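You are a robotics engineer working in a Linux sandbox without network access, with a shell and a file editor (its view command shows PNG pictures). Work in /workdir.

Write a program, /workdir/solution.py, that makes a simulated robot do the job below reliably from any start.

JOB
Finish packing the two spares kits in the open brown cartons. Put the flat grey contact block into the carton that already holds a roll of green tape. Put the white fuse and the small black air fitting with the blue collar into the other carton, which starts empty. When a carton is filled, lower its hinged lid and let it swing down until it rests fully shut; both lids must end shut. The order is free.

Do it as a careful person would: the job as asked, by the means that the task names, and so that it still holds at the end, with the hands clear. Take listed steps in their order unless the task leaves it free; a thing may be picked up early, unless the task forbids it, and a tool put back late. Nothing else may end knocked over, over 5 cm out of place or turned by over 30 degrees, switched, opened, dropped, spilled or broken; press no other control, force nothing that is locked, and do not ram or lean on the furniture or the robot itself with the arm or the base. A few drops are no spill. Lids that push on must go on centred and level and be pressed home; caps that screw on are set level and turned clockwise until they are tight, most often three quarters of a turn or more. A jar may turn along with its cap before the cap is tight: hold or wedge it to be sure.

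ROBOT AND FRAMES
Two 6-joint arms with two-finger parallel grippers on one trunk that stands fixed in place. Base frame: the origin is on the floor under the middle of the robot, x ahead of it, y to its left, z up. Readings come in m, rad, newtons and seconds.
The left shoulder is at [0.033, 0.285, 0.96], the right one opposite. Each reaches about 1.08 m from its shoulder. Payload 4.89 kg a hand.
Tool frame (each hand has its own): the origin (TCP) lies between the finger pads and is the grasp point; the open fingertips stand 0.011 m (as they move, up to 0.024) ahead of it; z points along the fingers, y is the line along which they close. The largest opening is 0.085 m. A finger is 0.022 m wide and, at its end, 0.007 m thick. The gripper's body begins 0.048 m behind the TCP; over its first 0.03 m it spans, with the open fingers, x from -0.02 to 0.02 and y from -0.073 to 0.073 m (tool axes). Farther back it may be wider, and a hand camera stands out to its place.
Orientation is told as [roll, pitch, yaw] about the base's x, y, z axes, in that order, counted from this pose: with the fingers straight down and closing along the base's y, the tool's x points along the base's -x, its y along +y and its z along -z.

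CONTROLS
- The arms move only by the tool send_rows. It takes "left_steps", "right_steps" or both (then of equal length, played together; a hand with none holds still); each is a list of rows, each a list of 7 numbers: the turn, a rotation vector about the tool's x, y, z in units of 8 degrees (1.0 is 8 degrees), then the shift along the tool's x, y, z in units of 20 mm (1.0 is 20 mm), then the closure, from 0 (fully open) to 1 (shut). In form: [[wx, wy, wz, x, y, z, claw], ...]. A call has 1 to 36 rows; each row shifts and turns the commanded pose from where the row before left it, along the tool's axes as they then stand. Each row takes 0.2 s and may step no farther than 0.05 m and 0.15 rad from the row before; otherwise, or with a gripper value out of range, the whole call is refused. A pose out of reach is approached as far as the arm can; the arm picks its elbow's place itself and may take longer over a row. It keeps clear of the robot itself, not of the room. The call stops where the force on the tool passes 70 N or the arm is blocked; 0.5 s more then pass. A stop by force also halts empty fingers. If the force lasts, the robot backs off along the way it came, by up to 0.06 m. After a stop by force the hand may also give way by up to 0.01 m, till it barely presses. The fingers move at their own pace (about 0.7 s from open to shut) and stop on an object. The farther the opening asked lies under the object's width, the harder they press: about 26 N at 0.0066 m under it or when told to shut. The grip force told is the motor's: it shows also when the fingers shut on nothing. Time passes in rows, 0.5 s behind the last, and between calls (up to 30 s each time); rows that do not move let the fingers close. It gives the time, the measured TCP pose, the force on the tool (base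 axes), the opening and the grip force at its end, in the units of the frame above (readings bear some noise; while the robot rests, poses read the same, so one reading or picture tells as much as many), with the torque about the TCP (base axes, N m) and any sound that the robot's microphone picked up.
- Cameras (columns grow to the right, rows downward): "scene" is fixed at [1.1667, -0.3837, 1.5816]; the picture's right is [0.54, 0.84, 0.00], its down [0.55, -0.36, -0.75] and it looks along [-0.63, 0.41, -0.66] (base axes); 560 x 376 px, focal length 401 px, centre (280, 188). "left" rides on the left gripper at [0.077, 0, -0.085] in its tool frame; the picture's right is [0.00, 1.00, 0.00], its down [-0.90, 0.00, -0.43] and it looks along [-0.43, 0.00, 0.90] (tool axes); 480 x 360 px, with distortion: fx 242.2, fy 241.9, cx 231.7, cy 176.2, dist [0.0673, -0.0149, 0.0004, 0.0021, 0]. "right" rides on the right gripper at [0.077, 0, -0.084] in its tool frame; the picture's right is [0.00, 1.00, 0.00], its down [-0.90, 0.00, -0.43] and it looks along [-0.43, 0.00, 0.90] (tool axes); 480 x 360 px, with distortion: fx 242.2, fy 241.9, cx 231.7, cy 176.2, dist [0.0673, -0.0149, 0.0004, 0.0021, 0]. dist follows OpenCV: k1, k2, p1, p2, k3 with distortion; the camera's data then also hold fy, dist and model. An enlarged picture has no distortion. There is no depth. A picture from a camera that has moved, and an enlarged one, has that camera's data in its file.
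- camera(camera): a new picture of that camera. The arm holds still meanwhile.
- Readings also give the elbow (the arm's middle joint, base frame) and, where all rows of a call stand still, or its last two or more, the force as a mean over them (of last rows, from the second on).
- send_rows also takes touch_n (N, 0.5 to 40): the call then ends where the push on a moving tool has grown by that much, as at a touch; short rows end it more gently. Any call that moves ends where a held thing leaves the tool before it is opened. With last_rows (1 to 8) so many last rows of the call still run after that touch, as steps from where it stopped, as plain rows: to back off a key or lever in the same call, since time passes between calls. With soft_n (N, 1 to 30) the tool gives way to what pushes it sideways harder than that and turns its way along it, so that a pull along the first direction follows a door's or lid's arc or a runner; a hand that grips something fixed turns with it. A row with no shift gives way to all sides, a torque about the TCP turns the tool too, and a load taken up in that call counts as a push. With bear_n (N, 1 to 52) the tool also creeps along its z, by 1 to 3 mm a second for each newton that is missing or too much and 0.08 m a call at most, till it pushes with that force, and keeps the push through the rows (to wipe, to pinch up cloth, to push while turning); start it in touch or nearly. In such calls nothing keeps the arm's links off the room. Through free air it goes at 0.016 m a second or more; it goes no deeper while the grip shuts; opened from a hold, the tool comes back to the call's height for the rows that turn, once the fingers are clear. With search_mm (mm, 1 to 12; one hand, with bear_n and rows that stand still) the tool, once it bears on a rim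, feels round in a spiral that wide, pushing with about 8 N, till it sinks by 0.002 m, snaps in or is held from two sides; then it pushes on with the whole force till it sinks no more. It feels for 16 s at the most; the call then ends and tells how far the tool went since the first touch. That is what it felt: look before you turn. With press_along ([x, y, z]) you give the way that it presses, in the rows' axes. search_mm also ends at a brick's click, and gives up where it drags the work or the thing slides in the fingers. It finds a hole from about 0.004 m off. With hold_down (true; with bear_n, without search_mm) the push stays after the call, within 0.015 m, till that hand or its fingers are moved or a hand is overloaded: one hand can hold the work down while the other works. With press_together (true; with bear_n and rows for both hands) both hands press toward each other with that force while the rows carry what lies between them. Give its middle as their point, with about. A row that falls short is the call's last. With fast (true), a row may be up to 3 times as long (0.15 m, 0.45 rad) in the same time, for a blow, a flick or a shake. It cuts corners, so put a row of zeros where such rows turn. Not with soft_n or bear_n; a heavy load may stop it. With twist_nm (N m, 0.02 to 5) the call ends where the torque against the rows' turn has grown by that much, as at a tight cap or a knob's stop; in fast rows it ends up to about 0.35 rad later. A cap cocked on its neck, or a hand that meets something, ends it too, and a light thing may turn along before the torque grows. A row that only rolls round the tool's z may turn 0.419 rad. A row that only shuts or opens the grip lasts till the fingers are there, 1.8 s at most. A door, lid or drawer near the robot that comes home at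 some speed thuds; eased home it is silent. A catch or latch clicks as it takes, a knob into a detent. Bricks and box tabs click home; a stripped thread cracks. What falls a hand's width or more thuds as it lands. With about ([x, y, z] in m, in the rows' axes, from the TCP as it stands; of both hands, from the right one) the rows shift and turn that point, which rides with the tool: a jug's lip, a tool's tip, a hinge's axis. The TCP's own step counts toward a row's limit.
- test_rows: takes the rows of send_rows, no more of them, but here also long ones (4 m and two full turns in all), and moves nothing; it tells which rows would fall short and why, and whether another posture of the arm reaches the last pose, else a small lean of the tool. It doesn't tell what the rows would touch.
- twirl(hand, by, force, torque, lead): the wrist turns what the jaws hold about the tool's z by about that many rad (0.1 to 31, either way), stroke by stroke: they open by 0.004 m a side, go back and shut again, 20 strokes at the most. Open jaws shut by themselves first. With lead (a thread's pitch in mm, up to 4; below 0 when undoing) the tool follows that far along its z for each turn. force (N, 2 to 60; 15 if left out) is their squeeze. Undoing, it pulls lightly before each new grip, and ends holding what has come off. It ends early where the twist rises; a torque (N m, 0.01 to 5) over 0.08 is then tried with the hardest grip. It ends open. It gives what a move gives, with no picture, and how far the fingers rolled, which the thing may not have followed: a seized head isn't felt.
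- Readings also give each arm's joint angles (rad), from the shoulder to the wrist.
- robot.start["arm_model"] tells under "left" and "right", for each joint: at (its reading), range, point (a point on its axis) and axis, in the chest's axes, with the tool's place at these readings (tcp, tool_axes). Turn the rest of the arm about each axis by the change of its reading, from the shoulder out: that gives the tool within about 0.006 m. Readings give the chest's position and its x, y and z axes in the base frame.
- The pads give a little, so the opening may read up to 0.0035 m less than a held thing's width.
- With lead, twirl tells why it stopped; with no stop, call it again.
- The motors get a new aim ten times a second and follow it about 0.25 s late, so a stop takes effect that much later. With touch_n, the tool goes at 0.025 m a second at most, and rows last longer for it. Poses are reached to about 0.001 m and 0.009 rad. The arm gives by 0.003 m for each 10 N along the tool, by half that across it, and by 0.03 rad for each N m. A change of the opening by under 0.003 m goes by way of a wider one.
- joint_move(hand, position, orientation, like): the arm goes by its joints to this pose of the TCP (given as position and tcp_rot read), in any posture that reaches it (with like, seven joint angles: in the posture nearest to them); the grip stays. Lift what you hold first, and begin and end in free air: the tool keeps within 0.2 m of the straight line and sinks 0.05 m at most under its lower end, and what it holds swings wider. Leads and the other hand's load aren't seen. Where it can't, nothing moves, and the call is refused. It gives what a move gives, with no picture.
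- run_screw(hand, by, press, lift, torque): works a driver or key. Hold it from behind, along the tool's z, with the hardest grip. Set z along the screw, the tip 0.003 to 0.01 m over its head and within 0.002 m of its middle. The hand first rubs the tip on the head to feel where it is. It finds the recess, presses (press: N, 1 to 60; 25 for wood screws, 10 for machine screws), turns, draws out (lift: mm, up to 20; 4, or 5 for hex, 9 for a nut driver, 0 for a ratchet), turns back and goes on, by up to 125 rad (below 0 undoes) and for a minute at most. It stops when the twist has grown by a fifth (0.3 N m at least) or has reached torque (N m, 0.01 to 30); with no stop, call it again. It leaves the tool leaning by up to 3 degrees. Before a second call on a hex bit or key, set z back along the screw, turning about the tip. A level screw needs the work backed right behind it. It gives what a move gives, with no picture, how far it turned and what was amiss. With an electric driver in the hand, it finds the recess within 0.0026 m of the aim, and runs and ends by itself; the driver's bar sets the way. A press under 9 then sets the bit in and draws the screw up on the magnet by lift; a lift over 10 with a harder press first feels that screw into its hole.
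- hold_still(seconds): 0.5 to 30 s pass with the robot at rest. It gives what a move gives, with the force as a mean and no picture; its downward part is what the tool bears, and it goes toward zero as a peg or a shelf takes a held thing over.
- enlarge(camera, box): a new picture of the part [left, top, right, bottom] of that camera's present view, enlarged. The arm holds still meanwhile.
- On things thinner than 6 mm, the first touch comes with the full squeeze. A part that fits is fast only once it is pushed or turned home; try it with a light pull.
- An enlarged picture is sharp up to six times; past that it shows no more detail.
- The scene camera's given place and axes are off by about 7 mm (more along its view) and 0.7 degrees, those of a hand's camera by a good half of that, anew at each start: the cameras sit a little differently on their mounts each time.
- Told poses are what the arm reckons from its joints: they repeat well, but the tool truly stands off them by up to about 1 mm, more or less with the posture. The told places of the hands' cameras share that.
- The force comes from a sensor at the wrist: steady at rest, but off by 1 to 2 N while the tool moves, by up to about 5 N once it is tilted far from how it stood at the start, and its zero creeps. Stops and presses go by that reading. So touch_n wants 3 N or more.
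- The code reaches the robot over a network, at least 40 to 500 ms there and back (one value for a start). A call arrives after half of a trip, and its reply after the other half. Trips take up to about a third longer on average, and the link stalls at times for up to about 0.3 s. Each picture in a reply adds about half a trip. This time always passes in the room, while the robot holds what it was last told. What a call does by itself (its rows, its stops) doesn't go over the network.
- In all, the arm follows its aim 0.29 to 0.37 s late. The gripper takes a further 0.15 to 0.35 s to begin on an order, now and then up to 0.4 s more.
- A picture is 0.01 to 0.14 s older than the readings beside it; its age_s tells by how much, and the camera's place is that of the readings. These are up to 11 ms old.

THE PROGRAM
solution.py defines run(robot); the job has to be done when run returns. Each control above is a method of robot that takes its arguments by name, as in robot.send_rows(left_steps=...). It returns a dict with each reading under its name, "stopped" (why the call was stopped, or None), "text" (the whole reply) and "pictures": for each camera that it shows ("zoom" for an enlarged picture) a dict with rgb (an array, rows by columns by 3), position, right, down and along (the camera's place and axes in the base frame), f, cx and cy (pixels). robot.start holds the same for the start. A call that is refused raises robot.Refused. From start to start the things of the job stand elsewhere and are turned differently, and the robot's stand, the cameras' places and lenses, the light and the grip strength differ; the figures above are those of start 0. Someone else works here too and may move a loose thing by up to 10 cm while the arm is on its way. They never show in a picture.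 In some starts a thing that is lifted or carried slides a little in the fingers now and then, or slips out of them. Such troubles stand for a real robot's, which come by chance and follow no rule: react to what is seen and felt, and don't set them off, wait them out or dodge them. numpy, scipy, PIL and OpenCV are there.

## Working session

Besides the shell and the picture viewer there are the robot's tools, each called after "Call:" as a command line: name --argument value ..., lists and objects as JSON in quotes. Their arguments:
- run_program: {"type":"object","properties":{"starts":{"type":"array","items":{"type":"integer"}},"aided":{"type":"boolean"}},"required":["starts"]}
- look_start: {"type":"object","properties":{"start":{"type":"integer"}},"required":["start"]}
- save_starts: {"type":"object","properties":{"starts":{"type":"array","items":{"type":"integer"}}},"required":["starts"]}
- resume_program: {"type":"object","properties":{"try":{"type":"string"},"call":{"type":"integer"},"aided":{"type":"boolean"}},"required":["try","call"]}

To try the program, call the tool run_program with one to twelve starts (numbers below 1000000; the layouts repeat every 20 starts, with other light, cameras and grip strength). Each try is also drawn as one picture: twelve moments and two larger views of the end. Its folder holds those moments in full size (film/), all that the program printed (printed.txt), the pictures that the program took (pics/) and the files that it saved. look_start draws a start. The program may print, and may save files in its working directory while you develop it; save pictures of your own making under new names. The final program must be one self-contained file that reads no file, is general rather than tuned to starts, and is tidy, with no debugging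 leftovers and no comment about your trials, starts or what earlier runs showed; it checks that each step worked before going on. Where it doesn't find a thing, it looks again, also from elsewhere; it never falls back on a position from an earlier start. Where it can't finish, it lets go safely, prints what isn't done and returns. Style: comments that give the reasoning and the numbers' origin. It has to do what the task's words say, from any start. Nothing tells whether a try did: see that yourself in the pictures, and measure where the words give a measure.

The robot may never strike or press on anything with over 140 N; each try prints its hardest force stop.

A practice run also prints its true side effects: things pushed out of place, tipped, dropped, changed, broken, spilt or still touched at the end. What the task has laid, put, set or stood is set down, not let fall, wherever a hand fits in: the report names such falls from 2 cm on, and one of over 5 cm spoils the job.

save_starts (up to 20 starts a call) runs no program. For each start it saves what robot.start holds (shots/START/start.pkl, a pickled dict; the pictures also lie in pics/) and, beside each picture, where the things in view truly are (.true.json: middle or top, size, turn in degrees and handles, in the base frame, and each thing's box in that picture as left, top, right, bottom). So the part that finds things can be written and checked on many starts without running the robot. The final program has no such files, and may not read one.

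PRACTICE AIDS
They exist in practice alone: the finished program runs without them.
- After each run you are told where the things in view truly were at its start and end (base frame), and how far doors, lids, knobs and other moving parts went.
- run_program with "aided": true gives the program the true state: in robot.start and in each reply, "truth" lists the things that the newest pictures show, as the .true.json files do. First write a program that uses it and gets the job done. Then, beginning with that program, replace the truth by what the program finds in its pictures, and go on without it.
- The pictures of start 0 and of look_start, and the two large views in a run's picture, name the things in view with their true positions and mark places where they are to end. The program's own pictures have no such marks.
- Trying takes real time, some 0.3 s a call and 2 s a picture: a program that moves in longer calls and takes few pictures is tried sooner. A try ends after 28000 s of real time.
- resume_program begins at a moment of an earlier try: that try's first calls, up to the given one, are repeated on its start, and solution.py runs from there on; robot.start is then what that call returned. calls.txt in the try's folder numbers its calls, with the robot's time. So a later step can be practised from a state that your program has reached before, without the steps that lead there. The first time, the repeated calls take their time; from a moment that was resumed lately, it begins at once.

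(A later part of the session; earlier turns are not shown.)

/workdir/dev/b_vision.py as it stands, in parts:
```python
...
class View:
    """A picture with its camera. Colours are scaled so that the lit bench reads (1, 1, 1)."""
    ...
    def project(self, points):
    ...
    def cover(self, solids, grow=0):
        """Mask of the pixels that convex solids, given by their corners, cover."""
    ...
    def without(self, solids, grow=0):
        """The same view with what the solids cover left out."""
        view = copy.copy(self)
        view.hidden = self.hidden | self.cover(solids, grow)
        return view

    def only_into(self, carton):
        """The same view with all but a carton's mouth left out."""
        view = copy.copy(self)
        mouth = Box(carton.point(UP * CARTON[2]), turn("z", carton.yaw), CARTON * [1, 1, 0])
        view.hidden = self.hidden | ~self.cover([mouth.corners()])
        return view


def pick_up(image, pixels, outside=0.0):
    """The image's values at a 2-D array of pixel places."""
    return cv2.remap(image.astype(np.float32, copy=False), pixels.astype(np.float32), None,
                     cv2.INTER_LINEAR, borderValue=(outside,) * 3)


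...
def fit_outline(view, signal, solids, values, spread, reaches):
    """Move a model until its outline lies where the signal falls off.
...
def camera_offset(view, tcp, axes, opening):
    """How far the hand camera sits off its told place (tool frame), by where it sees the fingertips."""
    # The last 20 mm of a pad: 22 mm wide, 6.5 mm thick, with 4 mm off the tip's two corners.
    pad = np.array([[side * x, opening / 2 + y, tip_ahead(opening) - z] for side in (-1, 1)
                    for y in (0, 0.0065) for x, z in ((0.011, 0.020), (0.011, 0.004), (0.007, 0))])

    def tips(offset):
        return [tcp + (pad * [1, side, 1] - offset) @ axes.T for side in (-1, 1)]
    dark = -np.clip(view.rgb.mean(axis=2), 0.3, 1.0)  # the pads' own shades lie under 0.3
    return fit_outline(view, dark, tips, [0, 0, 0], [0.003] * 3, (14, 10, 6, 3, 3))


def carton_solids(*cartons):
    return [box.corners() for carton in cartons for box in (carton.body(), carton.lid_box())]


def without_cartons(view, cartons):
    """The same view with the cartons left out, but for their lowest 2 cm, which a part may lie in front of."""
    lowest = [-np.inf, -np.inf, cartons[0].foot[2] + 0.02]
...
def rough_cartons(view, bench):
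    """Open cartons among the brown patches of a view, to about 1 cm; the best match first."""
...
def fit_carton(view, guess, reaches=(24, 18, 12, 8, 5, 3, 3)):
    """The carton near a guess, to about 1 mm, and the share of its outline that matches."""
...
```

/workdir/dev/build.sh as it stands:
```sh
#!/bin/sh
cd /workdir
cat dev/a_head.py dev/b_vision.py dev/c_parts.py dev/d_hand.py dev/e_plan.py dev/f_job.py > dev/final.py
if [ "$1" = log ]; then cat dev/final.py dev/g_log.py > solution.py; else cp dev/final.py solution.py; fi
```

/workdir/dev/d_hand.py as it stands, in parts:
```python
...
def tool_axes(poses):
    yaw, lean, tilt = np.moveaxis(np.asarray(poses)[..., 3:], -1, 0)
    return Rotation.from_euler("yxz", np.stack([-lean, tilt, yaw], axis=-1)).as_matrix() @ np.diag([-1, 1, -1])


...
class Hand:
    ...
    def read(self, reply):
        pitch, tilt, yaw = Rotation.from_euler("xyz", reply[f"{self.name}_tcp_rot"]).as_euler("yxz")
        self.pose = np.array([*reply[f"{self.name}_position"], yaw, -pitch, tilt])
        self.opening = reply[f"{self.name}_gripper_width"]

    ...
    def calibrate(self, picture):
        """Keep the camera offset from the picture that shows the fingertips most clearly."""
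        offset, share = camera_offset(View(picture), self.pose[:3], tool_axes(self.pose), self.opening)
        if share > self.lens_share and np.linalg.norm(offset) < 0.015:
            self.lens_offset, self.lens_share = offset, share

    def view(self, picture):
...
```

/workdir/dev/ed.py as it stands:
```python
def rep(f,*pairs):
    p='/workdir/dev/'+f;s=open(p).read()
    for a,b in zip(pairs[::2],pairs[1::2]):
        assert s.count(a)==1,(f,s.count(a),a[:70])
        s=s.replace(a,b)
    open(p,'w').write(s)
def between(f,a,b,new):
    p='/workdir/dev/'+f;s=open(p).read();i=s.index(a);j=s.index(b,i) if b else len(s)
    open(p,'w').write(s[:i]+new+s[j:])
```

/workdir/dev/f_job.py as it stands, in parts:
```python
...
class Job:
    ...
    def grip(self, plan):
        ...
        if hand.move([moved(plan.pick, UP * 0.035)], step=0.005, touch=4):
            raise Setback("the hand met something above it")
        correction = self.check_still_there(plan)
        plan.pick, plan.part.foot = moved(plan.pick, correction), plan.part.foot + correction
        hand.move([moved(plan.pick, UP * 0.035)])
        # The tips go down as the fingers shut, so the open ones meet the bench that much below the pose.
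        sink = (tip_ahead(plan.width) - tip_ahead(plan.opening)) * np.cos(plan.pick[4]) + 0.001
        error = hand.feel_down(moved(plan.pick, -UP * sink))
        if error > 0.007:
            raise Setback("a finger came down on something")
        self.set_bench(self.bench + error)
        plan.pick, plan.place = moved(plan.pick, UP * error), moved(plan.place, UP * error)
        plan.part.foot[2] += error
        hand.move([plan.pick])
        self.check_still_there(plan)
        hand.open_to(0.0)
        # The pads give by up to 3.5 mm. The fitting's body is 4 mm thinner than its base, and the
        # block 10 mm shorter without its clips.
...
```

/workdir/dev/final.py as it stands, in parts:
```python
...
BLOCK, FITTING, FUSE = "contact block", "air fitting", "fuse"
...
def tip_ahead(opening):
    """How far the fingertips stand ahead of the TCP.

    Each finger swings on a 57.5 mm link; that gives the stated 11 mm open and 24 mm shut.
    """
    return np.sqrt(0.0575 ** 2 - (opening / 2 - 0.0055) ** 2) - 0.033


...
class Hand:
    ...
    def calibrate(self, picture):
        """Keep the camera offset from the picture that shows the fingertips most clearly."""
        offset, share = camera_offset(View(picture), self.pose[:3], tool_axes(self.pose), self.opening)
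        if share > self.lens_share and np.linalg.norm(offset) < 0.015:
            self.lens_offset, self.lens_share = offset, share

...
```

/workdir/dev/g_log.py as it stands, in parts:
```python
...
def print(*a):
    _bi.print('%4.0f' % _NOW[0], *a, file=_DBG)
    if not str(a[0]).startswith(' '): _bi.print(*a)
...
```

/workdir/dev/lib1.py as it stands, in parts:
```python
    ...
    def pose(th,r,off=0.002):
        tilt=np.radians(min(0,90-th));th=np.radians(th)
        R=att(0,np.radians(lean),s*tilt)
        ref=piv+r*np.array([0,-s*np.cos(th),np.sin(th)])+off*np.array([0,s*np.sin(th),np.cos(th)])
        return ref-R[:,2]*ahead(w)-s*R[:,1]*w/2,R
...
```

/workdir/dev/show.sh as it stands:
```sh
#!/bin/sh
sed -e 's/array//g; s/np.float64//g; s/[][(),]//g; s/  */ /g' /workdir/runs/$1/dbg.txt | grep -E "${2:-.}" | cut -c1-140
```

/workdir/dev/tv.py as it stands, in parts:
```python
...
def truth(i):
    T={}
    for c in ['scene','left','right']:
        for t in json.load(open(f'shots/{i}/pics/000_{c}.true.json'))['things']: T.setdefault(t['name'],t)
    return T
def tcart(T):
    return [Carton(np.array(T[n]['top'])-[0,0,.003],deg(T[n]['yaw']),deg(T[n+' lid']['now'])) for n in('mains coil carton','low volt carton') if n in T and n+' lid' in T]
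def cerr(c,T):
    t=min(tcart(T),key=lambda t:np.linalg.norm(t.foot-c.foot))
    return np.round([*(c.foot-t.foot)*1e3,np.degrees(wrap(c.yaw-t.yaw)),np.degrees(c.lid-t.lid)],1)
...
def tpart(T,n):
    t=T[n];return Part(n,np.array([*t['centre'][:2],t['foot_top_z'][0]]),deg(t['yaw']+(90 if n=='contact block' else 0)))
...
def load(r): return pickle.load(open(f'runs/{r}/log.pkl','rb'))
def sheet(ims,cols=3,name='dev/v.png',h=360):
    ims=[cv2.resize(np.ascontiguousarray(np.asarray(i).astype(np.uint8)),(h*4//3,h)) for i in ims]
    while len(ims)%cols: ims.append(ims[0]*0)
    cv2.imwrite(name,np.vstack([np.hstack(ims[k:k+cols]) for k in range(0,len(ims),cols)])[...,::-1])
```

Call:
save_starts --starts '[1060,1061,1062,1063,1064,1065,1066,1067,1068,1069,1070,1071,1072,1073,1074,1075,1076,1077,1078,1079]'

```text
shots/1060: start.pkl, pics/000_scene.true.json, pics/000_right.true.json, pics/000_left.true.json
shots/1061: start.pkl, pics/000_scene.true.json, pics/000_right.true.json, pics/000_left.true.json
shots/1062: start.pkl, pics/000_scene.true.json, pics/000_right.true.json, pics/000_left.true.json
shots/1063: start.pkl, pics/000_scene.true.json, pics/000_right.true.json, pics/000_left.true.json
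shots/1064: start.pkl, pics/000_scene.true.json, pics/000_right.true.json, pics/000_left.true.json
shots/1065: start.pkl, pics/000_scene.true.json, pics/000_right.true.json, pics/000_left.true.json
shots/1066: start.pkl, pics/000_scene.true.json, pics/000_right.true.json, pics/000_left.true.json
shots/1067: start.pkl, pics/000_scene.true.json, pics/000_right.true.json, pics/000_left.true.json
shots/1068: start.pkl, pics/000_scene.true.json, pics/000_right.true.json, pics/000_left.true.json
shots/1069: start.pkl, pics/000_scene.true.json, pics/000_right.true.json, pics/000_left.true.json
shots/1070: start.pkl, pics/000_scene.true.json, pics/000_right.true.json, pics/000_left.true.json
shots/1071: start.pkl, pics/000_scene.true.json, pics/000_right.true.json, pics/000_left.true.json
shots/1072: start.pkl, pics/000_scene.true.json, pics/000_right.true.json, pics/000_left.true.json
shots/1073: start.pkl, pics/000_scene.true.json, pics/000_right.true.json, pics/000_left.true.json
shots/1074: start.pkl, pics/000_scene.true.json, pics/000_right.true.json, pics/000_left.true.json
shots/1075: start.pkl, pics/000_scene.true.json, pics/000_right.true.json, pics/000_left.true.json
shots/1076: start.pkl, pics/000_scene.true.json, pics/000_right.true.json, pics/000_left.true.json
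shots/1077: start.pkl, pics/000_scene.true.json, pics/000_right.true.json, pics/000_left.true.json
shots/1078: start.pkl, pics/000_scene.true.json, pics/000_right.true.json, pics/000_left.true.json
shots/1079: start.pkl, pics/000_scene.true.json, pics/000_right.true.json, pics/000_left.true.json
```

Call:
save_starts --starts '[1080,1081,1082,1083,1084,1085,1086,1087,1088,1089,1090,1091,1092,1093,1094,1095,1096,1097,1098,1099]'

```text
shots/1080: start.pkl, pics/000_scene.true.json, pics/000_right.true.json, pics/000_left.true.json
shots/1081: start.pkl, pics/000_scene.true.json, pics/000_right.true.json, pics/000_left.true.json
shots/1082: start.pkl, pics/000_scene.true.json, pics/000_right.true.json, pics/000_left.true.json
shots/1083: start.pkl, pics/000_scene.true.json, pics/000_right.true.json, pics/000_left.true.json
shots/1084: start.pkl, pics/000_scene.true.json, pics/000_right.true.json, pics/000_left.true.json
shots/1085: start.pkl, pics/000_scene.true.json, pics/000_right.true.json, pics/000_left.true.json
shots/1086: start.pkl, pics/000_scene.true.json, pics/000_right.true.json, pics/000_left.true.json
shots/1087: start.pkl, pics/000_scene.true.json, pics/000_right.true.json, pics/000_left.true.json
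shots/1088: start.pkl, pics/000_scene.true.json, pics/000_right.true.json, pics/000_left.true.json
shots/1089: start.pkl, pics/000_scene.true.json, pics/000_right.true.json, pics/000_left.true.json
shots/1090: start.pkl, pics/000_scene.true.json, pics/000_right.true.json, pics/000_left.true.json
shots/1091: start.pkl, pics/000_scene.true.json, pics/000_right.true.json, pics/000_left.true.json
shots/1092: start.pkl, pics/000_scene.true.json, pics/000_right.true.json, pics/000_left.true.json
shots/1093: start.pkl, pics/000_scene.true.json, pics/000_right.true.json, pics/000_left.true.json
shots/1094: start.pkl, pics/000_scene.true.json, pics/000_right.true.json, pics/000_left.true.json
shots/1095: start.pkl, pics/000_scene.true.json, pics/000_right.true.json, pics/000_left.true.json
shots/1096: start.pkl, pics/000_scene.true.json, pics/000_right.true.json, pics/000_left.true.json
shots/1097: start.pkl, pics/000_scene.true.json, pics/000_right.true.json, pics/000_left.true.json
shots/1098: start.pkl, pics/000_scene.true.json, pics/000_right.true.json, pics/000_left.true.json
shots/1099: start.pkl, pics/000_scene.true.json, pics/000_right.true.json, pics/000_left.true.json
```

```bash
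cd /workdir; cat > /tmp/e6.py <<'EOF'
exec(open('dev/ed.py').read())
rep('b_vision.py',
'''    return fit_outline(view, dark, tips, [0, 0, 0], [0.003] * 3, (14, 10, 6, 3, 3))''',
'''    # Along its view a camera may be off by 2 cm, which is more than one search reaches.
    fits = [fit_outline(view, dark, tips, ahead * axes.T @ view.axes[2], [0.003] * 3, (14, 10, 6, 3, 3))
            for ahead in (0, -0.01, 0.01, -0.02, 0.02)]
    return max(fits, key=lambda fit: fit[1])''',
'''    """How far the hand camera sits off its told place (tool frame), by where it sees the fingertips."""''',
'''    """How far the hand camera sits off its told place (tool frame), by where it sees the fingertips,
    and the share of their outline that matches."""''')
rep('d_hand.py','np.linalg.norm(offset) < 0.015','np.linalg.norm(offset) < 0.03')
EOF
python /tmp/e6.py; dev/build.sh; cat > dev/t22.py <<'EOF'
exec(open('dev/tv.py').read())
import os
R=[]
for s in sorted(map(int,os.listdir('shots'))):
    S=pickle.load(open(f'shots/{s}/start.pkl','rb'));T=truth(s);C=tcart(T)
    for n in('left','right'):
        h=Hand.__new__(Hand);h.name=n;h.read(S);pic=S['pictures'][n];t0=time.time()
        o,sh=camera_offset(View(pic),h.pose[:3],tool_axes(h.pose),h.opening);dt=time.time()-t0
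        h.lens_offset=o;v=h.view(pic);best=(0,np.full(5,np.nan))
        for c in C:
            px=v.project(np.vstack(carton_solids(c)))
            if (px>3).all() and (px<[477,357]).all():
                f,q=fit_carton(v,c)
                if q>best[0]:best=(q,cerr(f,T))
        R.append([s,n=='right',*o*1e3,sh,best[0],*best[1][:3],dt])
R=np.array(R);np.save('/tmp/cal.npy',R);print(len(R))
print('offset sd',R[:,2:5].std(0),'max',np.abs(R[:,2:5]).max(0),'dt',R[:,-1].mean())
print('share',np.percentile(R[:,5],[0,2,10,50,100]))
print('largest');print(R[np.argsort(-np.linalg.norm(R[:,2:5],axis=1))[:10]])
print('lowest share');print(R[np.argsort(R[:,5])[:8]])
G=R[R[:,6]>.85];print('carton err',len(G),G[:,7:10].mean(0),G[:,7:10].std(0),np.abs(G[:,7:10]).max(0))
EOF
python dev/t22.py
```

```text
240
offset sd [3.48 2.45 5.11] max [17.63  6.51 36.34] dt 0.07945135136445364
share [0.35 0.44 0.52 0.62 0.66]
largest
[[1097.      0.     17.63    2.41  -36.34    0.35    1.    -11.      9.8    38.9     0.1 ]
 [1094.      1.     16.14    3.2   -14.55    0.38    1.     -9.4    -5.4    15.7     0.08]
 [1055.      0.     -4.94    4.44   13.82    0.48    1.      2.9     0.1    -1.3     0.08]
 [1029.      1.     -6.67   -2.19   11.41    0.65    0.99    2.7     3.5    -3.8     0.08]
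 [1061.      0.     -6.43    1.66   11.28    0.6     1.      0.5    -2.4    -0.8     0.16]
 [1024.      1.     -6.85    2.57    9.67    0.66    0.99    2.5     1.5     2.1     0.07]
 [1093.      0.      5.14    3.33  -10.07    0.61    1.      0.8     1.7    -1.1     0.08]
 [1078.      0.      4.74   -6.5    -7.64    0.61    0.97    4.3     0.     -3.1     0.06]
 [1006.      0.      2.5    -3.59   -9.96    0.64    1.      0.4     1.     -0.5     0.05]
 [1039.      0.    -10.34    1.97    0.17    0.66    0.       nan     nan     nan    0.1 ]]
lowest share
[[1097.      0.     17.63    2.41  -36.34    0.35    1.    -11.      9.8    38.9     0.1 ]
 [1094.      1.     16.14    3.2   -14.55    0.38    1.     -9.4    -5.4    15.7     0.08]
 [1051.      0.     -0.8     0.02    3.92    0.41    1.      4.2     1.6    -0.4     0.08]
 [1032.      0.      0.53   -0.72    2.25    0.41    1.      4.3    -2.4    -0.7     0.09]
 [  18.      1.     -1.76   -1.88    0.95    0.44    1.      2.     -1.6     0.2     0.07]
 [  11.      0.      4.28   -2.76   -3.09    0.44    1.      0.7     0.4    -2.5     0.07]
 [1057.      0.      1.05    2.01   -1.51    0.45    1.     -0.1    -0.1     1.      0.08]
 [1041.      0.      3.53   -0.23   -9.45    0.45    1.     -2.7     3.6     2.5     0.13]]
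carton err 231 [ 2.02  0.14 -0.79] [2.36 2.13 3.2 ] [11.   9.8 38.9]
```

```bash
cd /workdir; cat > /tmp/c2.py <<'EOF'
exec(open('dev/tv.py').read())
ims=[]
for s,n in((1097,'left'),(1094,'right')):
    S=pickle.load(open(f'shots/{s}/start.pkl','rb'));h=Hand.__new__(Hand);h.name=n;h.read(S);pic=S['pictures'][n]
    v=View(pic);ax=tool_axes(h.pose);w=h.opening
    pad = np.array([[side * x, w / 2 + y, tip_ahead(w) - z] for side in (-1, 1) for y in (0, 0.0065) for x, z in ((0.011, 0.020), (0.011, 0.004), (0.007, 0))])
    tips=lambda o:[h.pose[:3] + (pad * [1, s, 1] - o) @ ax.T for s in (-1, 1)]
    dark = -np.clip(v.rgb.mean(axis=2), 0.3, 1.0)
    for a in (0,-.01,.01,-.02,.02):
        o,sh=fit_outline(v,dark,tips,a*ax.T@v.axes[2],[.003]*3,(14,10,6,3,3));print(s,a,o*1e3,round(sh,2))
    im=np.array(pic['rgb']).copy();o,_=camera_offset(v,h.pose[:3],ax,w)
    for oo,col in((np.zeros(3),(255,0,0)),(o,(0,255,0))):
        for c in tips(oo): cv2.polylines(im,[cv2.convexHull(v.project(c).round().astype(np.int32))],True,col,1)
    ims.append(im)
sheet(ims,2,h=560)
EOF
python /tmp/c2.py
```

```text
1097 0 [ 5.71 -2.48 -2.08] 0.33
1097 -0.01 [-2.9  -1.74 -5.04] 0.22
1097 0.01 [ 0.46 -1.3  12.68] 0.16
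1097 -0.02 [ 17.63   2.41 -36.34] 0.35
1097 0.02 [-12.24   3.08  20.84] 0.2
1094 0 [ 13.34   1.71 -10.9 ] 0.36
1094 -0.01 [ 16.14   3.2  -14.55] 0.38
1094 0.01 [1.55 4.82 7.34] 0.33
1094 -0.02 [ 16.17   3.24 -14.59] 0.37
1094 0.02 [-6.02 -0.05 16.83] 0.19
```

View /workdir/dev/v.png

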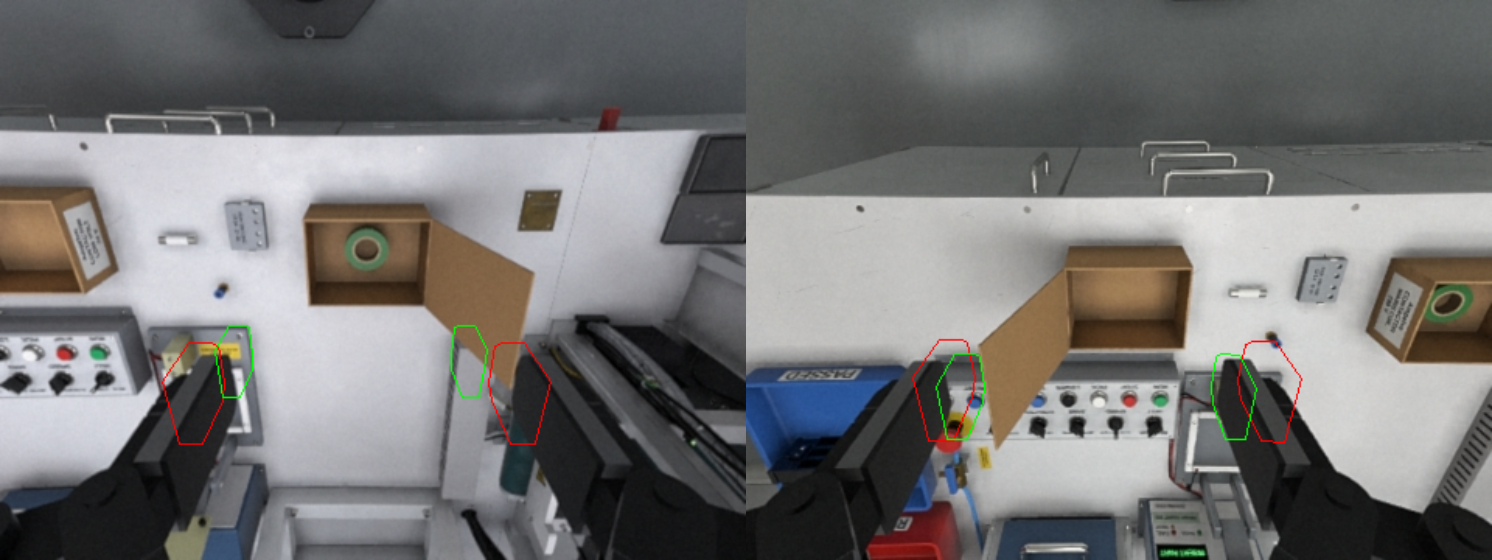

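```bash
cd /workdir; cat > /tmp/e7.py <<'EOF'
exec(open('dev/ed.py').read())
between('b_vision.py','    dark = -np.clip(view.rgb.mean','def carton_solids','''    dark = -np.clip(view.rgb.mean(axis=2), 0.3, 1.0)  # the pads' own shades lie under 0.3
    # A camera may be off by 1 cm across its view and 2 cm along it, which is more than one search reaches.
    seeds = np.array(list(itertools.product((0, -0.007, 0.007), (0, -0.007, 0.007), (0, -0.012, 0.012))))
    fits = [fit_outline(view, dark, tips, seed, [0.003] * 3, (14, 10, 6, 3, 3)) for seed in seeds @ view.axes @ axes]
    # Edges behind the fingers can match too, but then the outline holds more than dark pad.
    return max(((offset, share * np.mean(dark[view.cover(tips(offset))] > -0.4)) for offset, share in fits),
               key=lambda fit: fit[1])


''')
rep('b_vision.py','''    and the share of their outline that matches."""''','''    and how well they match (0.4 and more if it is right)."""''')
rep('f_job.py','''        if error > 0.007:
''','''        if error > 0.010:  # more than sight is off, less than the lowest part is high
''')
EOF
python /tmp/e7.py; dev/build.sh; python dev/t22.py
```

```text
240
offset sd [3.13 2.5  4.45] max [10.34  6.89 13.84] dt 0.29201081494490305
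share [0.36 0.42 0.49 0.58 0.65]
largest
[[1055.      0.     -4.92    4.46   13.84    0.48    1.      2.9     0.1    -1.3     0.31]
 [1029.      1.     -6.67   -2.19   11.41    0.58    0.99    2.7     3.5    -3.8     0.28]
 [1061.      0.     -6.44    1.66   11.29    0.59    1.      0.5    -2.4    -0.8     0.3 ]
 [1024.      1.     -6.85    2.57    9.67    0.63    0.99    2.5     1.5     2.1     0.32]
 [1093.      0.      5.14    3.33  -10.07    0.59    1.      0.8     1.7    -1.1     0.33]
 [1078.      0.      4.74   -6.5    -7.64    0.57    0.97    4.3     0.     -3.1     0.34]
 [1006.      0.      2.5    -3.59   -9.96    0.62    1.      0.4     0.9    -0.5     0.25]
 [1039.      0.    -10.34    1.97    0.17    0.62    0.       nan     nan     nan    0.29]
 [1013.      1.      4.41    4.78   -8.24    0.61    1.      3.8    -2.6     3.2     0.2 ]
 [  15.      0.      7.3    -2.36   -7.09    0.6     1.      6.3     3.4    -4.8     0.32]]
lowest share
[[1097.      0.      0.65   -5.24    4.56    0.36    1.      6.1     2.1    -2.1     0.31]
 [1051.      0.     -0.8     0.01    3.91    0.4     1.      4.2     1.6    -0.4     0.3 ]
 [1032.      0.      0.53   -0.72    2.25    0.4     1.      4.3    -2.4    -0.7     0.29]
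 [1041.      0.      3.42   -0.29   -9.31    0.41    1.     -2.6     3.6     2.3     0.28]
 [  11.      0.      4.28   -2.76   -3.09    0.42    1.      0.7     0.4    -2.5     0.32]
 [  18.      1.     -1.76   -1.88    0.95    0.42    1.      2.     -1.6     0.2     0.26]
 [  13.      1.     -5.03   -2.94    5.75    0.45    1.      2.      4.     -2.4     0.22]
 [1062.      0.      0.17   -1.73    1.46    0.45    1.     -0.2    -0.3    -2.7     0.31]]
carton err 231 [ 2.14  0.12 -1.05] [2.08 2.01 1.49] [9.6 6.4 5.8]
```

```bash
cd /workdir; python - <<'EOF'
exec(open('dev/ed.py').read())
rep('b_vision.py','(0.4 and more if it is right)','(a right fit has 0.35 and more)')
EOF
dev/build.sh; cat > dev/t23.py <<'EOF'
exec(open('dev/tv.py').read())
import os
F={k:[] for k in('tape','collar','block','fuse','bench','scene')}
for s in sorted(map(int,os.listdir('shots')))[int(sys.argv[1])::2]:
    S=pickle.load(open(f'shots/{s}/start.pkl','rb'));T=truth(s);C=tcart(T)
    rc=rough_cartons(View(S['pictures']['scene']),.8)
    F['scene'].append([s,len(rc),*[min([np.linalg.norm(r.foot-c.foot) for r in rc]+[1])*1e3 for c in C]])
    for n in('left','right'):
        h=Hand.__new__(Hand);h.name=n;h.read(S);pic=S['pictures'][n];h.lens_offset,h.lens_share=np.zeros(3),.25;h.calibrate(pic)
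        v=h.view(pic);vc=v.without(carton_solids(*C),2);raw=np.asarray(pic['rgb'])
        def col(view,pts):
            px=view.project(pts)
            if (px<3).any() or (px>[476,356]).any() or pick_up(view.hidden,px[None]).max()>0: return None
            return pick_up(view.rgb,px[None])[0]
        b=tpart(T,BLOCK);c=col(vc,b.foot+[[x,y,.013] for x in np.linspace(-.02,.02,5) for y in np.linspace(-.015,.015,5)])
        if c is not None: c=np.median(c,0);F['block'].append([s,n=='right',c[1],np.ptp(c)/c[1]])
        b=tpart(T,FUSE);c=col(vc,b.foot+[[0,y,.013] for y in np.linspace(-.008,.008,5)])
        if c is not None: c=np.median(c,0);F['fuse'].append([s,n=='right',c[1],np.ptp(c)/c[1]])
        b=tpart(T,FITTING);c=col(vc,b.foot+[[x,y,.023] for x in np.linspace(-.01,.01,11) for y in np.linspace(-.01,.01,11)])
        if c is not None:
            r,g,bb=np.log(c+.02).T;k=np.argsort(r-bb)[:15];F['collar'].append([s,n=='right',np.median((bb-r)[k]),np.median((bb-g)[k]),np.median(c[k,2])])
        tc=[c for c in C if abs(c.yaw)<1][0];a=np.linspace(0,6.28,30)
        c=col(v.only_into(tc),tc.foot+np.stack([.025*np.cos(a),.025*np.sin(a),a*0+.022],1))
        if c is not None: c=np.median(c,0);r,g,bb=np.log(c+.02);F['tape'].append([s,n=='right',g-r,g-bb,c[1]])
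        F['bench'].append([s,n=='right',*np.median(raw[v.bare],0),(raw[v.bare].max(1)>=253).mean()])
pickle.dump(F,open(f'/tmp/m{sys.argv[1]}.pkl','wb'))
EOF
export OMP_NUM_THREADS=1 OPENBLAS_NUM_THREADS=1; python dev/t23.py 0 & python dev/t23.py 1; wait
python - <<'EOF'
import pickle,numpy as np
np.set_printoptions(suppress=True,precision=2,linewidth=160)
A,B=[pickle.load(open(f'/tmp/m{i}.pkl','rb')) for i in(0,1)]
for k in A:
    X=np.array(A[k]+B[k],float);print(k,len(X))
    for j in range(1 if k=='scene' else 2,X.shape[1]):print('  ',np.percentile(X[:,j],[0,2,50,98,100]),'at',X[X[:,j].argmin(),:2],X[X[:,j].argmax(),:2])
EOF
```

```text
tape 166
   [-0.08  0.    0.32  0.46  0.48] at [1064.    1.] [1097.    1.]
   [0.33 0.33 0.4  0.52 0.54] at [17.  0.] [1023.    1.]
   [0.4  0.46 0.54 0.61 0.68] at [1019.    1.] [1060.    0.]
collar 164
   [0.42 0.45 0.67 0.97 1.07] at [1014.    1.] [12.  0.]
   [0.28 0.29 0.4  0.53 0.57] at [1016.    0.] [12.  0.]
   [0.39 0.42 0.52 0.61 0.67] at [1072.    0.] [1058.    1.]
block 206
   [0.68 0.69 0.73 0.8  0.89] at [1004.    1.] [1017.    0.]
   [0.02 0.02 0.05 0.06 0.06] at [1060.    1.] [1035.    0.]
fuse 212
   [0.9  0.96 1.08 1.18 1.21] at [1028.    0.] [1017.    0.]
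   [0.   0.01 0.02 0.07 0.11] at [1087.    0.] [1043.    0.]
bench 240
   [141.   157.78 199.   248.88 255.  ] at [1021.    1.] [1060.    0.]
   [145.   155.56 197.   239.22 254.  ] at [1015.    1.] [1060.    0.]
   [145.   150.56 198.   240.22 248.  ] at [1015.    1.] [1013.    1.]
   [0.   0.   0.   0.44 0.8 ] at [0. 0.] [1060.    0.]
scene 120
   [1. 2. 2. 2. 3.] at [1008.    1.] [1051.    3.]
   [ 0.91  1.53 14.48 33.13 61.4 ] at [1090.    2.] [1021.    2.]
   [  0.84   2.08  13.09  50.68 452.26] at [1075.    2.] [1008.    1.]
```

```bash
cd /workdir; python - <<'EOF'
import pickle,numpy as np
np.set_printoptions(suppress=True,precision=2,linewidth=160)
A,B=[pickle.load(open(f'/tmp/m{i}.pkl','rb')) for i in(0,1)]
X=np.array(A['bench']+B['bench'],float);print(X[np.argsort(-X[:,-1])[:10]])
X=np.array(A['block']+B['block'],float);print(X[np.argsort(-X[:,2])[:6]])
EOF
dev/build.sh log
```

```text
[[1060.      0.    255.    254.    243.      0.8 ]
 [1017.      0.    255.    227.    205.      0.78]
 [1058.      1.    254.    246.    240.      0.71]
 [1096.      0.    254.    240.    232.      0.57]
 [1043.      0.    252.    231.    214.      0.49]
 [1013.      1.    227.    215.    248.      0.42]
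 [1005.      1.    247.    245.    244.      0.39]
 [1014.      1.    248.    238.    227.      0.38]
 [  16.      1.    239.    241.    239.      0.37]
 [1050.      1.    241.    225.    216.      0.34]]
[[1017.      0.      0.89    0.04]
 [1060.      0.      0.87    0.04]
 [1050.      1.      0.81    0.03]
 [1005.      1.      0.8     0.05]
 [1058.      0.      0.8     0.02]
 [1000.      0.      0.79    0.05]]
```

Call:
run_program --starts '[307,1060,1017,1013,1008,1097]' --aided true

```text
start 307: the program ran to its end; ended at 283 s after 138 calls; force stops 0; side effects: none; picture: runs/028_start307/film.png
truly, at the start (base frame, m): contact block middle [0.69, 0.13, 0.808], turned -90.0 degrees; mains coil carton top [0.72, 0.3, 0.803], turned 0.0 degrees; mains coil carton lid middle [0.72, 0.409, 0.955], turned to 110.1 degrees (shut 0.0, open 150.0); fuse middle [0.71, 0.03, 0.807], turned -90.0 degrees; low volt carton top [0.7, -0.15, 0.803], turned -180.0 degrees; air fitting middle [0.79, 0.08, 0.811], turned -90.0 degrees; low volt carton lid middle [0.7, -0.259, 0.955], turned to 110.1 degrees (shut 0.0, open 150.0); carton middle [0.7, -0.15, 0.838], turned -180.0 degrees
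truly, at the end (base frame, m): mains coil carton lid middle [0.72, 0.297, 0.878], turned to -0.0 degrees (shut 0.0, open 150.0); fuse middle [0.688, -0.15, 0.81], turned 1.0 degrees; low volt carton top [0.7, -0.15, 0.803], turned 180.0 degrees; air fitting middle [0.731, -0.15, 0.814], turned -90.0 degrees; low volt carton lid middle [0.7, -0.147, 0.878], turned to -0.0 degrees (shut 0.0, open 150.0)
truly, parts that move: mains coil carton lid turns from 0 (shut) to 150 (open) degrees: 110.1 at the start, -0 to 110.1 on the way, -0 at the end; low volt carton lid turns from 0 (shut) to 150 (open) degrees: 110.1 at the start, -0 to 110.1 on the way, -0 at the end; stop button slides from 0 (shut) to 4 (open) mm: -0 at the start, -0 to -0 on the way, -0 at the end; pick button slides from 0 (shut) to 4 (open) mm: -0 at the start, -0 to -0 on the way, -0 at the end; run button slides from 0 (shut) to 4 (open) mm: -0 at the start, -0 to -0 on the way, -0 at the end; lower button slides from 0 (shut) to 4 (open) mm: -0 at the start, -0 to -0 on the way, -0 at the end; belt speed dial turns from -60 (shut) to 60 (open) degrees: 0 at the start, 0 to 0 on the way, 0 at the end; test button slides from 0 (shut) to 4 (open) mm: -0 at the start, -0 to -0 on the way, -0 at the end
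The contact block: it no longer lies where it did.
The fuse: it slipped out of the fingers.
Both kits are packed and shut.
time 283.3

start 1060: the program ran to its end; ended at 289 s after 152 calls; force stops 0; side effects: none; picture: runs/028_start1060/film.png
truly, at the start (base frame, m): contact block middle [0.64, 0.03, 0.808], turned -90.0 degrees; mains coil carton top [0.67, 0.2, 0.803], turned 0.0 degrees; mains coil carton lid middle [0.67, 0.308, 0.955], turned to 110.1 degrees (shut 0.0, open 150.0); fuse middle [0.66, -0.07, 0.807], turned -90.0 degrees; low volt carton top [0.65, -0.25, 0.803], turned 180.0 degrees; air fitting middle [0.74, -0.02, 0.811], turned -90.0 degrees; low volt carton lid middle [0.65, -0.359, 0.955], turned to 110.1 degrees (shut 0.0, open 150.0); carton middle [0.65, -0.25, 0.838], turned 180.0 degrees; carton middle [0.67, 0.2, 0.838], turned 0.0 degrees; insulating tape middle [0.67, 0.2, 0.812], turned -90.0 degrees; worn jaw pad middle [0.62, 0.44, 0.802], turned -90.0 degrees
truly, at the end (base frame, m): mains coil carton lid middle [0.67, 0.197, 0.878], turned to -0.0 degrees (shut 0.0, open 150.0); fuse middle [0.631, -0.249, 0.81], turned 180.0 degrees; low volt carton top [0.65, -0.25, 0.803], turned 180.0 degrees; air fitting middle [0.679, -0.249, 0.814], turned 170.0 degrees; low volt carton lid middle [0.65, -0.247, 0.878], turned to -0.0 degrees (shut 0.0, open 150.0)
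truly, parts that move: mains coil carton lid turns from 0 (shut) to 150 (open) degrees: 110.1 at the start, -0 to 110.1 on the way, -0 at the end; low volt carton lid turns from 0 (shut) to 150 (open) degrees: 110.1 at the start, -0 to 110.1 on the way, -0 at the end; motor connector turns from 0 (shut) to 70 (open) degrees: 0 at the start, 0 to 0 on the way, 0 at the end; stop button slides from 0 (shut) to 4 (open) mm: -0 at the start, -0 to -0 on the way, -0 at the end; pick button slides from 0 (shut) to 4 (open) mm: -0 at the start, -0 to -0 on the way, -0 at the end; run button slides from 0 (shut) to 4 (open) mm: -0 at the start, -0 to -0 on the way, -0 at the end; lower button slides from 0 (shut) to 4 (open) mm: -0 at the start, -0 to -0 on the way, -0 at the end; test button slides from 0 (shut) to 4 (open) mm: -0 at the start, -0 to -0 on the way, -0 at the end
The contact block: it slipped out of the fingers.
The contact block: it slipped out of the fingers.
The air fitting: it no longer lies where it did.
Both kits are packed and shut.
time 289.4

start 1017: the program ran to its end; ended at 223 s after 113 calls; force stops 0; side effects: none; picture: runs/028_start1017/film.png
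truly, at the start (base frame, m): contact block middle [0.54, -0.02, 0.808], turned -90.0 degrees; mains coil carton top [0.57, 0.15, 0.803], turned 0.0 degrees; mains coil carton lid middle [0.57, 0.258, 0.955], turned to 110.1 degrees (shut 0.0, open 150.0); fuse middle [0.56, -0.12, 0.807], turned -90.0 degrees; low volt carton top [0.55, -0.3, 0.803], turned 180.0 degrees; air fitting middle [0.64, -0.07, 0.811], turned -90.0 degrees; low volt carton lid middle [0.55, -0.409, 0.955], turned to 110.1 degrees (shut 0.0, open 150.0); carton middle [0.55, -0.3, 0.838], turned 180.0 degrees; run button middle [0.72, -0.245, 0.858], slid to -0.0 (shut 0.0, open 0.004); stop button middle [0.72, -0.292, 0.858], slid to -0.0 (shut 0.0, open 0.004); pick button middle [0.72, -0.339, 0.858], slid to -0.0 (shut 0.0, open 0.004)
truly, at the end (base frame, m): mains coil carton lid middle [0.57, 0.147, 0.878], turned to -0.0 degrees (shut 0.0, open 150.0); fuse middle [0.531, -0.299, 0.81], turned -180.0 degrees; low volt carton top [0.55, -0.3, 0.803], turned 180.0 degrees; air fitting middle [0.579, -0.299, 0.814], turned -90.0 degrees; low volt carton lid middle [0.55, -0.297, 0.878], turned to -0.0 degrees (shut 0.0, open 150.0); worn jaw pad middle [0.52, 0.39, 0.802], turned -90.0 degrees; carton middle [0.55, -0.3, 0.838], turned 180.0 degrees; ink pad middle [0.497, 0.618, 0.808], turned -90.0 degrees
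truly, parts that move: mains coil carton lid turns from 0 (shut) to 150 (open) degrees: 110.1 at the start, -0 to 110.1 on the way, -0 at the end; low volt carton lid turns from 0 (shut) to 150 (open) degrees: 110.1 at the start, -0 to 110.1 on the way, -0 at the end; run button slides from 0 (shut) to 4 (open) mm: -0 at the start, -0 to -0 on the way, -0 at the end; stop button slides from 0 (shut) to 4 (open) mm: -0 at the start, -0 to -0 on the way, -0 at the end; pick button slides from 0 (shut) to 4 (open) mm: -0 at the start, -0 to -0 on the way, -0 at the end; lower button slides from 0 (shut) to 4 (open) mm: -0 at the start, -0 to -0 on the way, -0 at the end; test button slides from 0 (shut) to 4 (open) mm: -0 at the start, -0 to -0 on the way, -0 at the end; belt speed dial turns from -60 (shut) to 60 (open) degrees: 0 at the start, 0 to 0 on the way, 0 at the end
The contact block: it no longer lies where it did.
Both kits are packed and shut.
time 222.5

start 1013: the program ran to its end; ended at 211 s after 100 calls; force stops 0; side effects: none; picture: runs/028_start1013/film.png
truly, at the start (base frame, m): contact block middle [0.69, 0.08, 0.808], turned -90.0 degrees; mains coil carton top [0.72, 0.25, 0.803], turned 0.0 degrees; mains coil carton lid middle [0.72, 0.358, 0.955], turned to 110.1 degrees (shut 0.0, open 150.0); fuse middle [0.71, -0.02, 0.807], turned -90.0 degrees; low volt carton top [0.7, -0.2, 0.803], turned 180.0 degrees; air fitting middle [0.79, 0.03, 0.811], turned -90.0 degrees; low volt carton lid middle [0.7, -0.309, 0.955], turned to 110.1 degrees (shut 0.0, open 150.0); carton middle [0.72, 0.25, 0.838], turned 0.0 degrees; insulating tape middle [0.72, 0.25, 0.812], turned -90.0 degrees
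truly, at the end (base frame, m): mains coil carton lid middle [0.72, 0.247, 0.878], turned to -0.0 degrees (shut 0.0, open 150.0); fuse middle [0.687, -0.202, 0.81], turned -1.0 degrees; low volt carton top [0.7, -0.2, 0.803], turned 180.0 degrees; air fitting middle [0.726, -0.201, 0.814], turned -90.0 degrees; low volt carton lid middle [0.7, -0.197, 0.878], turned to -0.0 degrees (shut 0.0, open 150.0)
truly, parts that move: mains coil carton lid turns from 0 (shut) to 150 (open) degrees: 110.1 at the start, -0 to 110.1 on the way, -0 at the end; low volt carton lid turns from 0 (shut) to 150 (open) degrees: 110.1 at the start, -0 to 110.1 on the way, -0 at the end; stop button slides from 0 (shut) to 4 (open) mm: -0 at the start, -0 to -0 on the way, -0 at the end; pick button slides from 0 (shut) to 4 (open) mm: -0 at the start, -0 to -0 on the way, -0 at the end; run button slides from 0 (shut) to 4 (open) mm: -0 at the start, -0 to -0 on the way, -0 at the end; lower button slides from 0 (shut) to 4 (open) mm: -0 at the start, -0 to -0 on the way, -0 at the end; test button slides from 0 (shut) to 4 (open) mm: -0 at the start, -0 to -0 on the way, -0 at the end; belt speed dial turns from -60 (shut) to 60 (open) degrees: 0 at the start, 0 to 0 on the way, 0 at the end
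The fuse: it no longer lies where it did.
Both kits are packed and shut.
time 210.9

start 1008: the program ran to its end; ended at 194 s after 98 calls; force stops 0; side effects: none; picture: runs/028_start1008/film.png
truly, at the start (base frame, m): contact block middle [0.59, 0.08, 0.808], turned -90.0 degrees; mains coil carton top [0.62, 0.25, 0.803], turned 0.0 degrees; mains coil carton lid middle [0.62, 0.359, 0.955], turned to 110.1 degrees (shut 0.0, open 150.0); fuse middle [0.61, -0.02, 0.807], turned -90.0 degrees; low volt carton top [0.6, -0.2, 0.803], turned -180.0 degrees; air fitting middle [0.69, 0.03, 0.811], turned -90.0 degrees; low volt carton lid middle [0.6, -0.309, 0.955], turned to 110.1 degrees (shut 0.0, open 150.0); carton middle [0.6, -0.2, 0.838], turned -180.0 degrees
truly, at the end (base frame, m): mains coil carton lid middle [0.62, 0.247, 0.878], turned to -0.0 degrees (shut 0.0, open 150.0); fuse middle [0.583, -0.201, 0.81], turned 179.0 degrees; low volt carton top [0.6, -0.2, 0.803], turned 180.0 degrees; air fitting middle [0.629, -0.201, 0.814], turned -90.0 degrees; low volt carton lid middle [0.6, -0.197, 0.878], turned to -0.0 degrees (shut 0.0, open 150.0); worn jaw pad middle [0.57, 0.49, 0.802], turned -90.0 degrees
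truly, parts that move: mains coil carton lid turns from 0 (shut) to 150 (open) degrees: 110.1 at the start, -0 to 110.1 on the way, -0 at the end; low volt carton lid turns from 0 (shut) to 150 (open) degrees: 110.1 at the start, -0 to 110.1 on the way, -0 at the end; motor connector turns from 0 (shut) to 70 (open) degrees: 0 at the start, 0 to 0 on the way, 0 at the end; stop button slides from 0 (shut) to 4 (open) mm: -0 at the start, -0 to -0 on the way, -0 at the end; pick button slides from 0 (shut) to 4 (open) mm: -0 at the start, -0 to -0 on the way, -0 at the end; run button slides from 0 (shut) to 4 (open) mm: -0 at the start, -0 to -0 on the way, -0 at the end; lower button slides from 0 (shut) to 4 (open) mm: -0 at the start, -0 to -0 on the way, -0 at the end; belt speed dial turns from -60 (shut) to 60 (open) degrees: 0 at the start, 0 to 0 on the way, 0 at the end
Both kits are packed and shut.
time 194.3

start 1097: the program ran to its end; ended at 208 s after 98 calls; force stops 0; side effects: none; picture: runs/028_start1097/film.png
truly, at the start (base frame, m): contact block middle [0.54, -0.02, 0.808], turned -90.0 degrees; mains coil carton top [0.57, 0.15, 0.803], turned 0.0 degrees; mains coil carton lid middle [0.57, 0.258, 0.955], turned to 110.1 degrees (shut 0.0, open 150.0); fuse middle [0.56, -0.12, 0.807], turned -90.0 degrees; low volt carton top [0.55, -0.3, 0.803], turned 180.0 degrees; air fitting middle [0.64, -0.07, 0.811], turned -90.0 degrees; low volt carton lid middle [0.55, -0.409, 0.955], turned to 110.1 degrees (shut 0.0, open 150.0); carton middle [0.55, -0.3, 0.838], turned 180.0 degrees; run button middle [0.72, -0.245, 0.858], slid to -0.0 (shut 0.0, open 0.004); stop button middle [0.72, -0.292, 0.858], slid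 to -0.0 (shut 0.0, open 0.004); pick button middle [0.72, -0.339, 0.858], slid to -0.0 (shut 0.0, open 0.004); carton middle [0.57, 0.15, 0.838], turned 0.0 degrees; lower button middle [0.72, -0.386, 0.858], slid to -0.0 (shut 0.0, open 0.004); belt direction switch middle [0.77, -0.252, 0.861], turned to 45.0 degrees (shut -45.0, open 45.0); insulating tape middle [0.57, 0.15, 0.812], turned -90.0 degrees; belt speed dial middle [0.77, -0.313, 0.861], turned to 0.0 degrees (shut -60.0, open 60.0)
truly, at the end (base frame, m): mains coil carton lid middle [0.57, 0.147, 0.878], turned to -0.0 degrees (shut 0.0, open 150.0); fuse middle [0.534, -0.297, 0.81], turned 0.0 degrees; low volt carton top [0.55, -0.3, 0.803], turned 180.0 degrees; air fitting middle [0.582, -0.296, 0.814], turned -90.0 degrees; low volt carton lid middle [0.55, -0.297, 0.878], turned to -0.0 degrees (shut 0.0, open 150.0); worn jaw pad middle [0.52, 0.39, 0.802], turned -90.0 degrees; carton middle [0.55, -0.3, 0.838], turned 180.0 degrees
truly, parts that move: mains coil carton lid turns from 0 (shut) to 150 (open) degrees: 110.1 at the start, -0 to 110.1 on the way, -0 at the end; low volt carton lid turns from 0 (shut) to 150 (open) degrees: 110.1 at the start, -0 to 110.1 on the way, -0 at the end; run button slides from 0 (shut) to 4 (open) mm: -0 at the start, -0 to -0 on the way, -0 at the end; stop button slides from 0 (shut) to 4 (open) mm: -0 at the start, -0 to -0 on the way, -0 at the end; pick button slides from 0 (shut) to 4 (open) mm: -0 at the start, -0 to -0 on the way, -0 at the end; lower button slides from 0 (shut) to 4 (open) mm: -0 at the start, -0 to -0 on the way, -0 at the end; belt direction switch turns from -45 (shut) to 45 (open) degrees: 45 at the start, 45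 to 45 on the way, 45 at the end; belt speed dial turns from -60 (shut) to 60 (open) degrees: 0 at the start, 0 to 0 on the way, 0 at the end
Both kits are packed and shut.
time 207.9
```

```bash
cd /workdir; for s in 1060 1017; do echo == $s; dev/show.sh 028_start$s 'find|shift|The |touch' | cut -c1-110 | head -32; done; echo == 307; dev/show.sh 028_start307 'find|The |touch' | cut -c1-110 | head -40
```

```text
== 1060
 18 #4 find conta 0.19 640.3 31.8 799.2 -1 False err 0.3 1.8 -0.8 -1 0 sc 75.0
 23 #5 find conta 0.11 640.3 30.8 799.2 0 False err 0.3 0.8 -0.8 0 0 sc 66.0
 29 #6 shift 1. -0.4 true -0.3 -0.8 sc 63.0
 35 touch 0.7 w 76.4
 36 #7 shift 1. -0.4 true -0.3 -0.4 sc 69.0
 40 The contact block: it slipped out of the fingers.
 47 #10 find conta 0.11 639.2 26.8 799.9 0 False err 0.2 1.8 -0.1 -1 0 sc 70.0
 58 touch 0.2 w 76.4
 64 The contact block: it slipped out of the fingers.
 70 #13 find conta 0.11 635.1 6.3 800.1 1 False err 1.1 1.3 0.1 -1 0 sc 86.0
 80 #14 shift -0. -2.2 true -1.1 -1.3 sc 82.0
 85 touch 0.0 w 85.1
 86 #15 shift 1.5 -1.5 true -1. -1.3 sc 55.0
 98 touch 2.6 w 72.0
 105 #16 find conta 0.11 606.1 16.3 800.1 -1 False err 1.1 1.3 0.1 -1 0 sc 83.0
 111 #17 shift -1. -1. true -1.1 -1.3 sc 70.0
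 117 touch -0.3 w 76.4
 118 #18 shift -0.4 -0.7 true -1.1 -0.3 sc 70.0
 132 touch 0.4 w 52.0
 159 touch -1.5 w 60.5
 168 #24 find air f 0.19 739.8 -17.8 799.8 0 True err -0.2 2.2 -0.2 -90 0 sc 0
 170 #25 find air f 0.11 740.1 -19.4 799.8 0 True err 0.1 0.6 -0.2 -90 0 sc 0
 178 #26 shift None true -90.1 -0.6 sc 0
 178 The air fitting: it no longer lies where it did.
 182 #27 find air f 0.11 648.8 -19.1 799.8 0 True err -1.2 0.9 -0.2 -81 0 sc 0
 184 #28 find air f 0.11 648.7 -18.9 799.8 0 True err -1.3 1.1 -0.2 -81 0 sc 0
 191 #29 shift 0.8 0. true 1.3 -1.1 sc 0
 197 touch 0.2 w 42.1
 198 #30 shift 0.4 -0.1 true 0.5 -1.1 sc 0
 212 touch 0.9 w 17.7
 220 #34 find fuse 0.19 661.8 -68.8 800. 89 False err 1.8 1.2 0. -1 0 sc 66.0
 225 #35 find fuse 0.11 661.2 -69.1 800. 90 False err 1.2 0.9 0. 0 0 sc 63.0
== 1017
 14 #4 find conta 0.19 543.4 -19.7 799.7 -1 False err 3.4 0.3 -0.3 -1 0 sc 77.0
 18 #5 find conta 0.11 534.4 -19.7 799.7 0 False err -5.6 0.3 -0.3 0 0 sc 58.0
 25 #6 shift None true -61.4 49.7 sc 0.0
 25 The contact block: it no longer lies where it did.
 30 #7 find conta 0.11 474.1 32.9 799.7 6 False err 1.1 2.9 -0.3 0 0 sc 76.0
 32 #8 find conta 0.11 None err None sc 17.0
 36 #9 find conta 0.19 None err None sc 40.0
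 40 #10 find conta 0.19 None err None sc 26.0
 46 #11 find conta 0.19 474. 30.6 799.7 6 False err 1. 0.6 -0.3 0 0 sc 66.0
 51 #12 find conta 0.11 476. 33.9 799.7 6 False err 3. 3.9 -0.3 0 0 sc 79.0
 59 #13 shift -0.7 -3.2 true -3. -3.9 sc 62.0
 65 touch 0.1 w 76.4
 66 #14 shift -9. -0.7 true -3.4 -0.9 sc 63.0
 79 touch 1.8 w 52.0
 106 touch -1.0 w 60.0
 115 #20 find air f 0.19 638.1 -69.9 799.8 0 True err -1.9 0.1 -0.2 -90 0 sc 0
 117 #21 find air f 0.11 639.3 -69.9 799.8 0 True err -0.7 0.1 -0.2 -90 0 sc 0
 124 #22 shift 1.2 -0.4 true 0.7 -0.1 sc 0
 130 touch 0.3 w 42.1
 131 #23 shift 0.8 0. true 0.7 0.3 sc 0
 145 touch -0.3 w 17.9
 153 #27 find fuse 0.19 559.6 -120.5 800. 90 False err -0.4 -0.5 0. 0 0 sc 67.0
 158 #28 find fuse 0.11 561.1 -119.5 800. 90 False err 1.1 0.5 0. 0 0 sc 61.0
 168 #29 shift -2.3 -0.1 true -1.1 -0.5 sc 44.0
 173 touch -0.0 w 38.0
 174 #30 shift 1.4 5.7 true 1.2 -0.5 sc 57.0
 188 touch 0.4 w 13.6
 216 touch -1.5 w 60.5
== 307
 16 #4 find conta 0.19 690.9 130.2 800. 0 False err 0.9 0.2 -0. 0 0 sc 90.0
 21 #5 find conta 0.11 690.9 130.2 800. -1 False err 0.9 0.2 -0. -1 0 sc 73.0
 27 The contact block: it no longer lies where it did.
 32 #7 find conta 0.11 644.5 180.2 800. -9 False err -3.5 -2.8 -0. 1 0 sc 66.0
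 34 #8 find conta 0.11 646.6 180.9 800. -9 False err -1.4 -2.1 -0. 1 0 sc 84.0
 51 touch -0.2 w 76.3
 64 touch 0.1 w 52.4
 71 #11 find conta 0.11 676.4 121.9 799.8 1 False err -0.6 -0.1 -0.2 0 0 sc 86.0
 85 touch -0.4 w 76.3
 98 touch 8.9 w 52.0
 126 touch -1.5 w 60.0
 136 #19 find air f 0.19 789.4 79.8 799.4 0 True err -0.6 -0.2 -0.6 -90 0 sc 0
 138 #20 find air f 0.11 789.3 79.7 799.4 0 True err -0.7 -0.3 -0.6 -90 0 sc 0
 151 touch 0.5 w 42.3
 166 touch -0.0 w 18.0
 175 #26 find fuse 0.19 711.4 27.8 799.9 90 False err 1.4 -2.2 -0.1 0 0 sc 66.0
 179 #27 find fuse 0.11 711.3 30. 799.9 -90 False err 1.3 -0. -0.1 0 0 sc 63.0
 197 touch 0.1 w 38.1
 204 The fuse: it slipped out of the fingers.
 210 #32 find fuse 0.11 704.4 -28.7 799.9 58 False err 0.4 -1.7 0.9 -2 13 sc 57.0
 213 #33 find fuse 0.11 703.7 -26.5 799.9 59 False err -0.3 0.5 0.9 -1 13 sc 59.0
 232 touch -0.1 w 38.1
 248 touch -0.3 w 13.6
 276 touch -1.2 w 60.4
```

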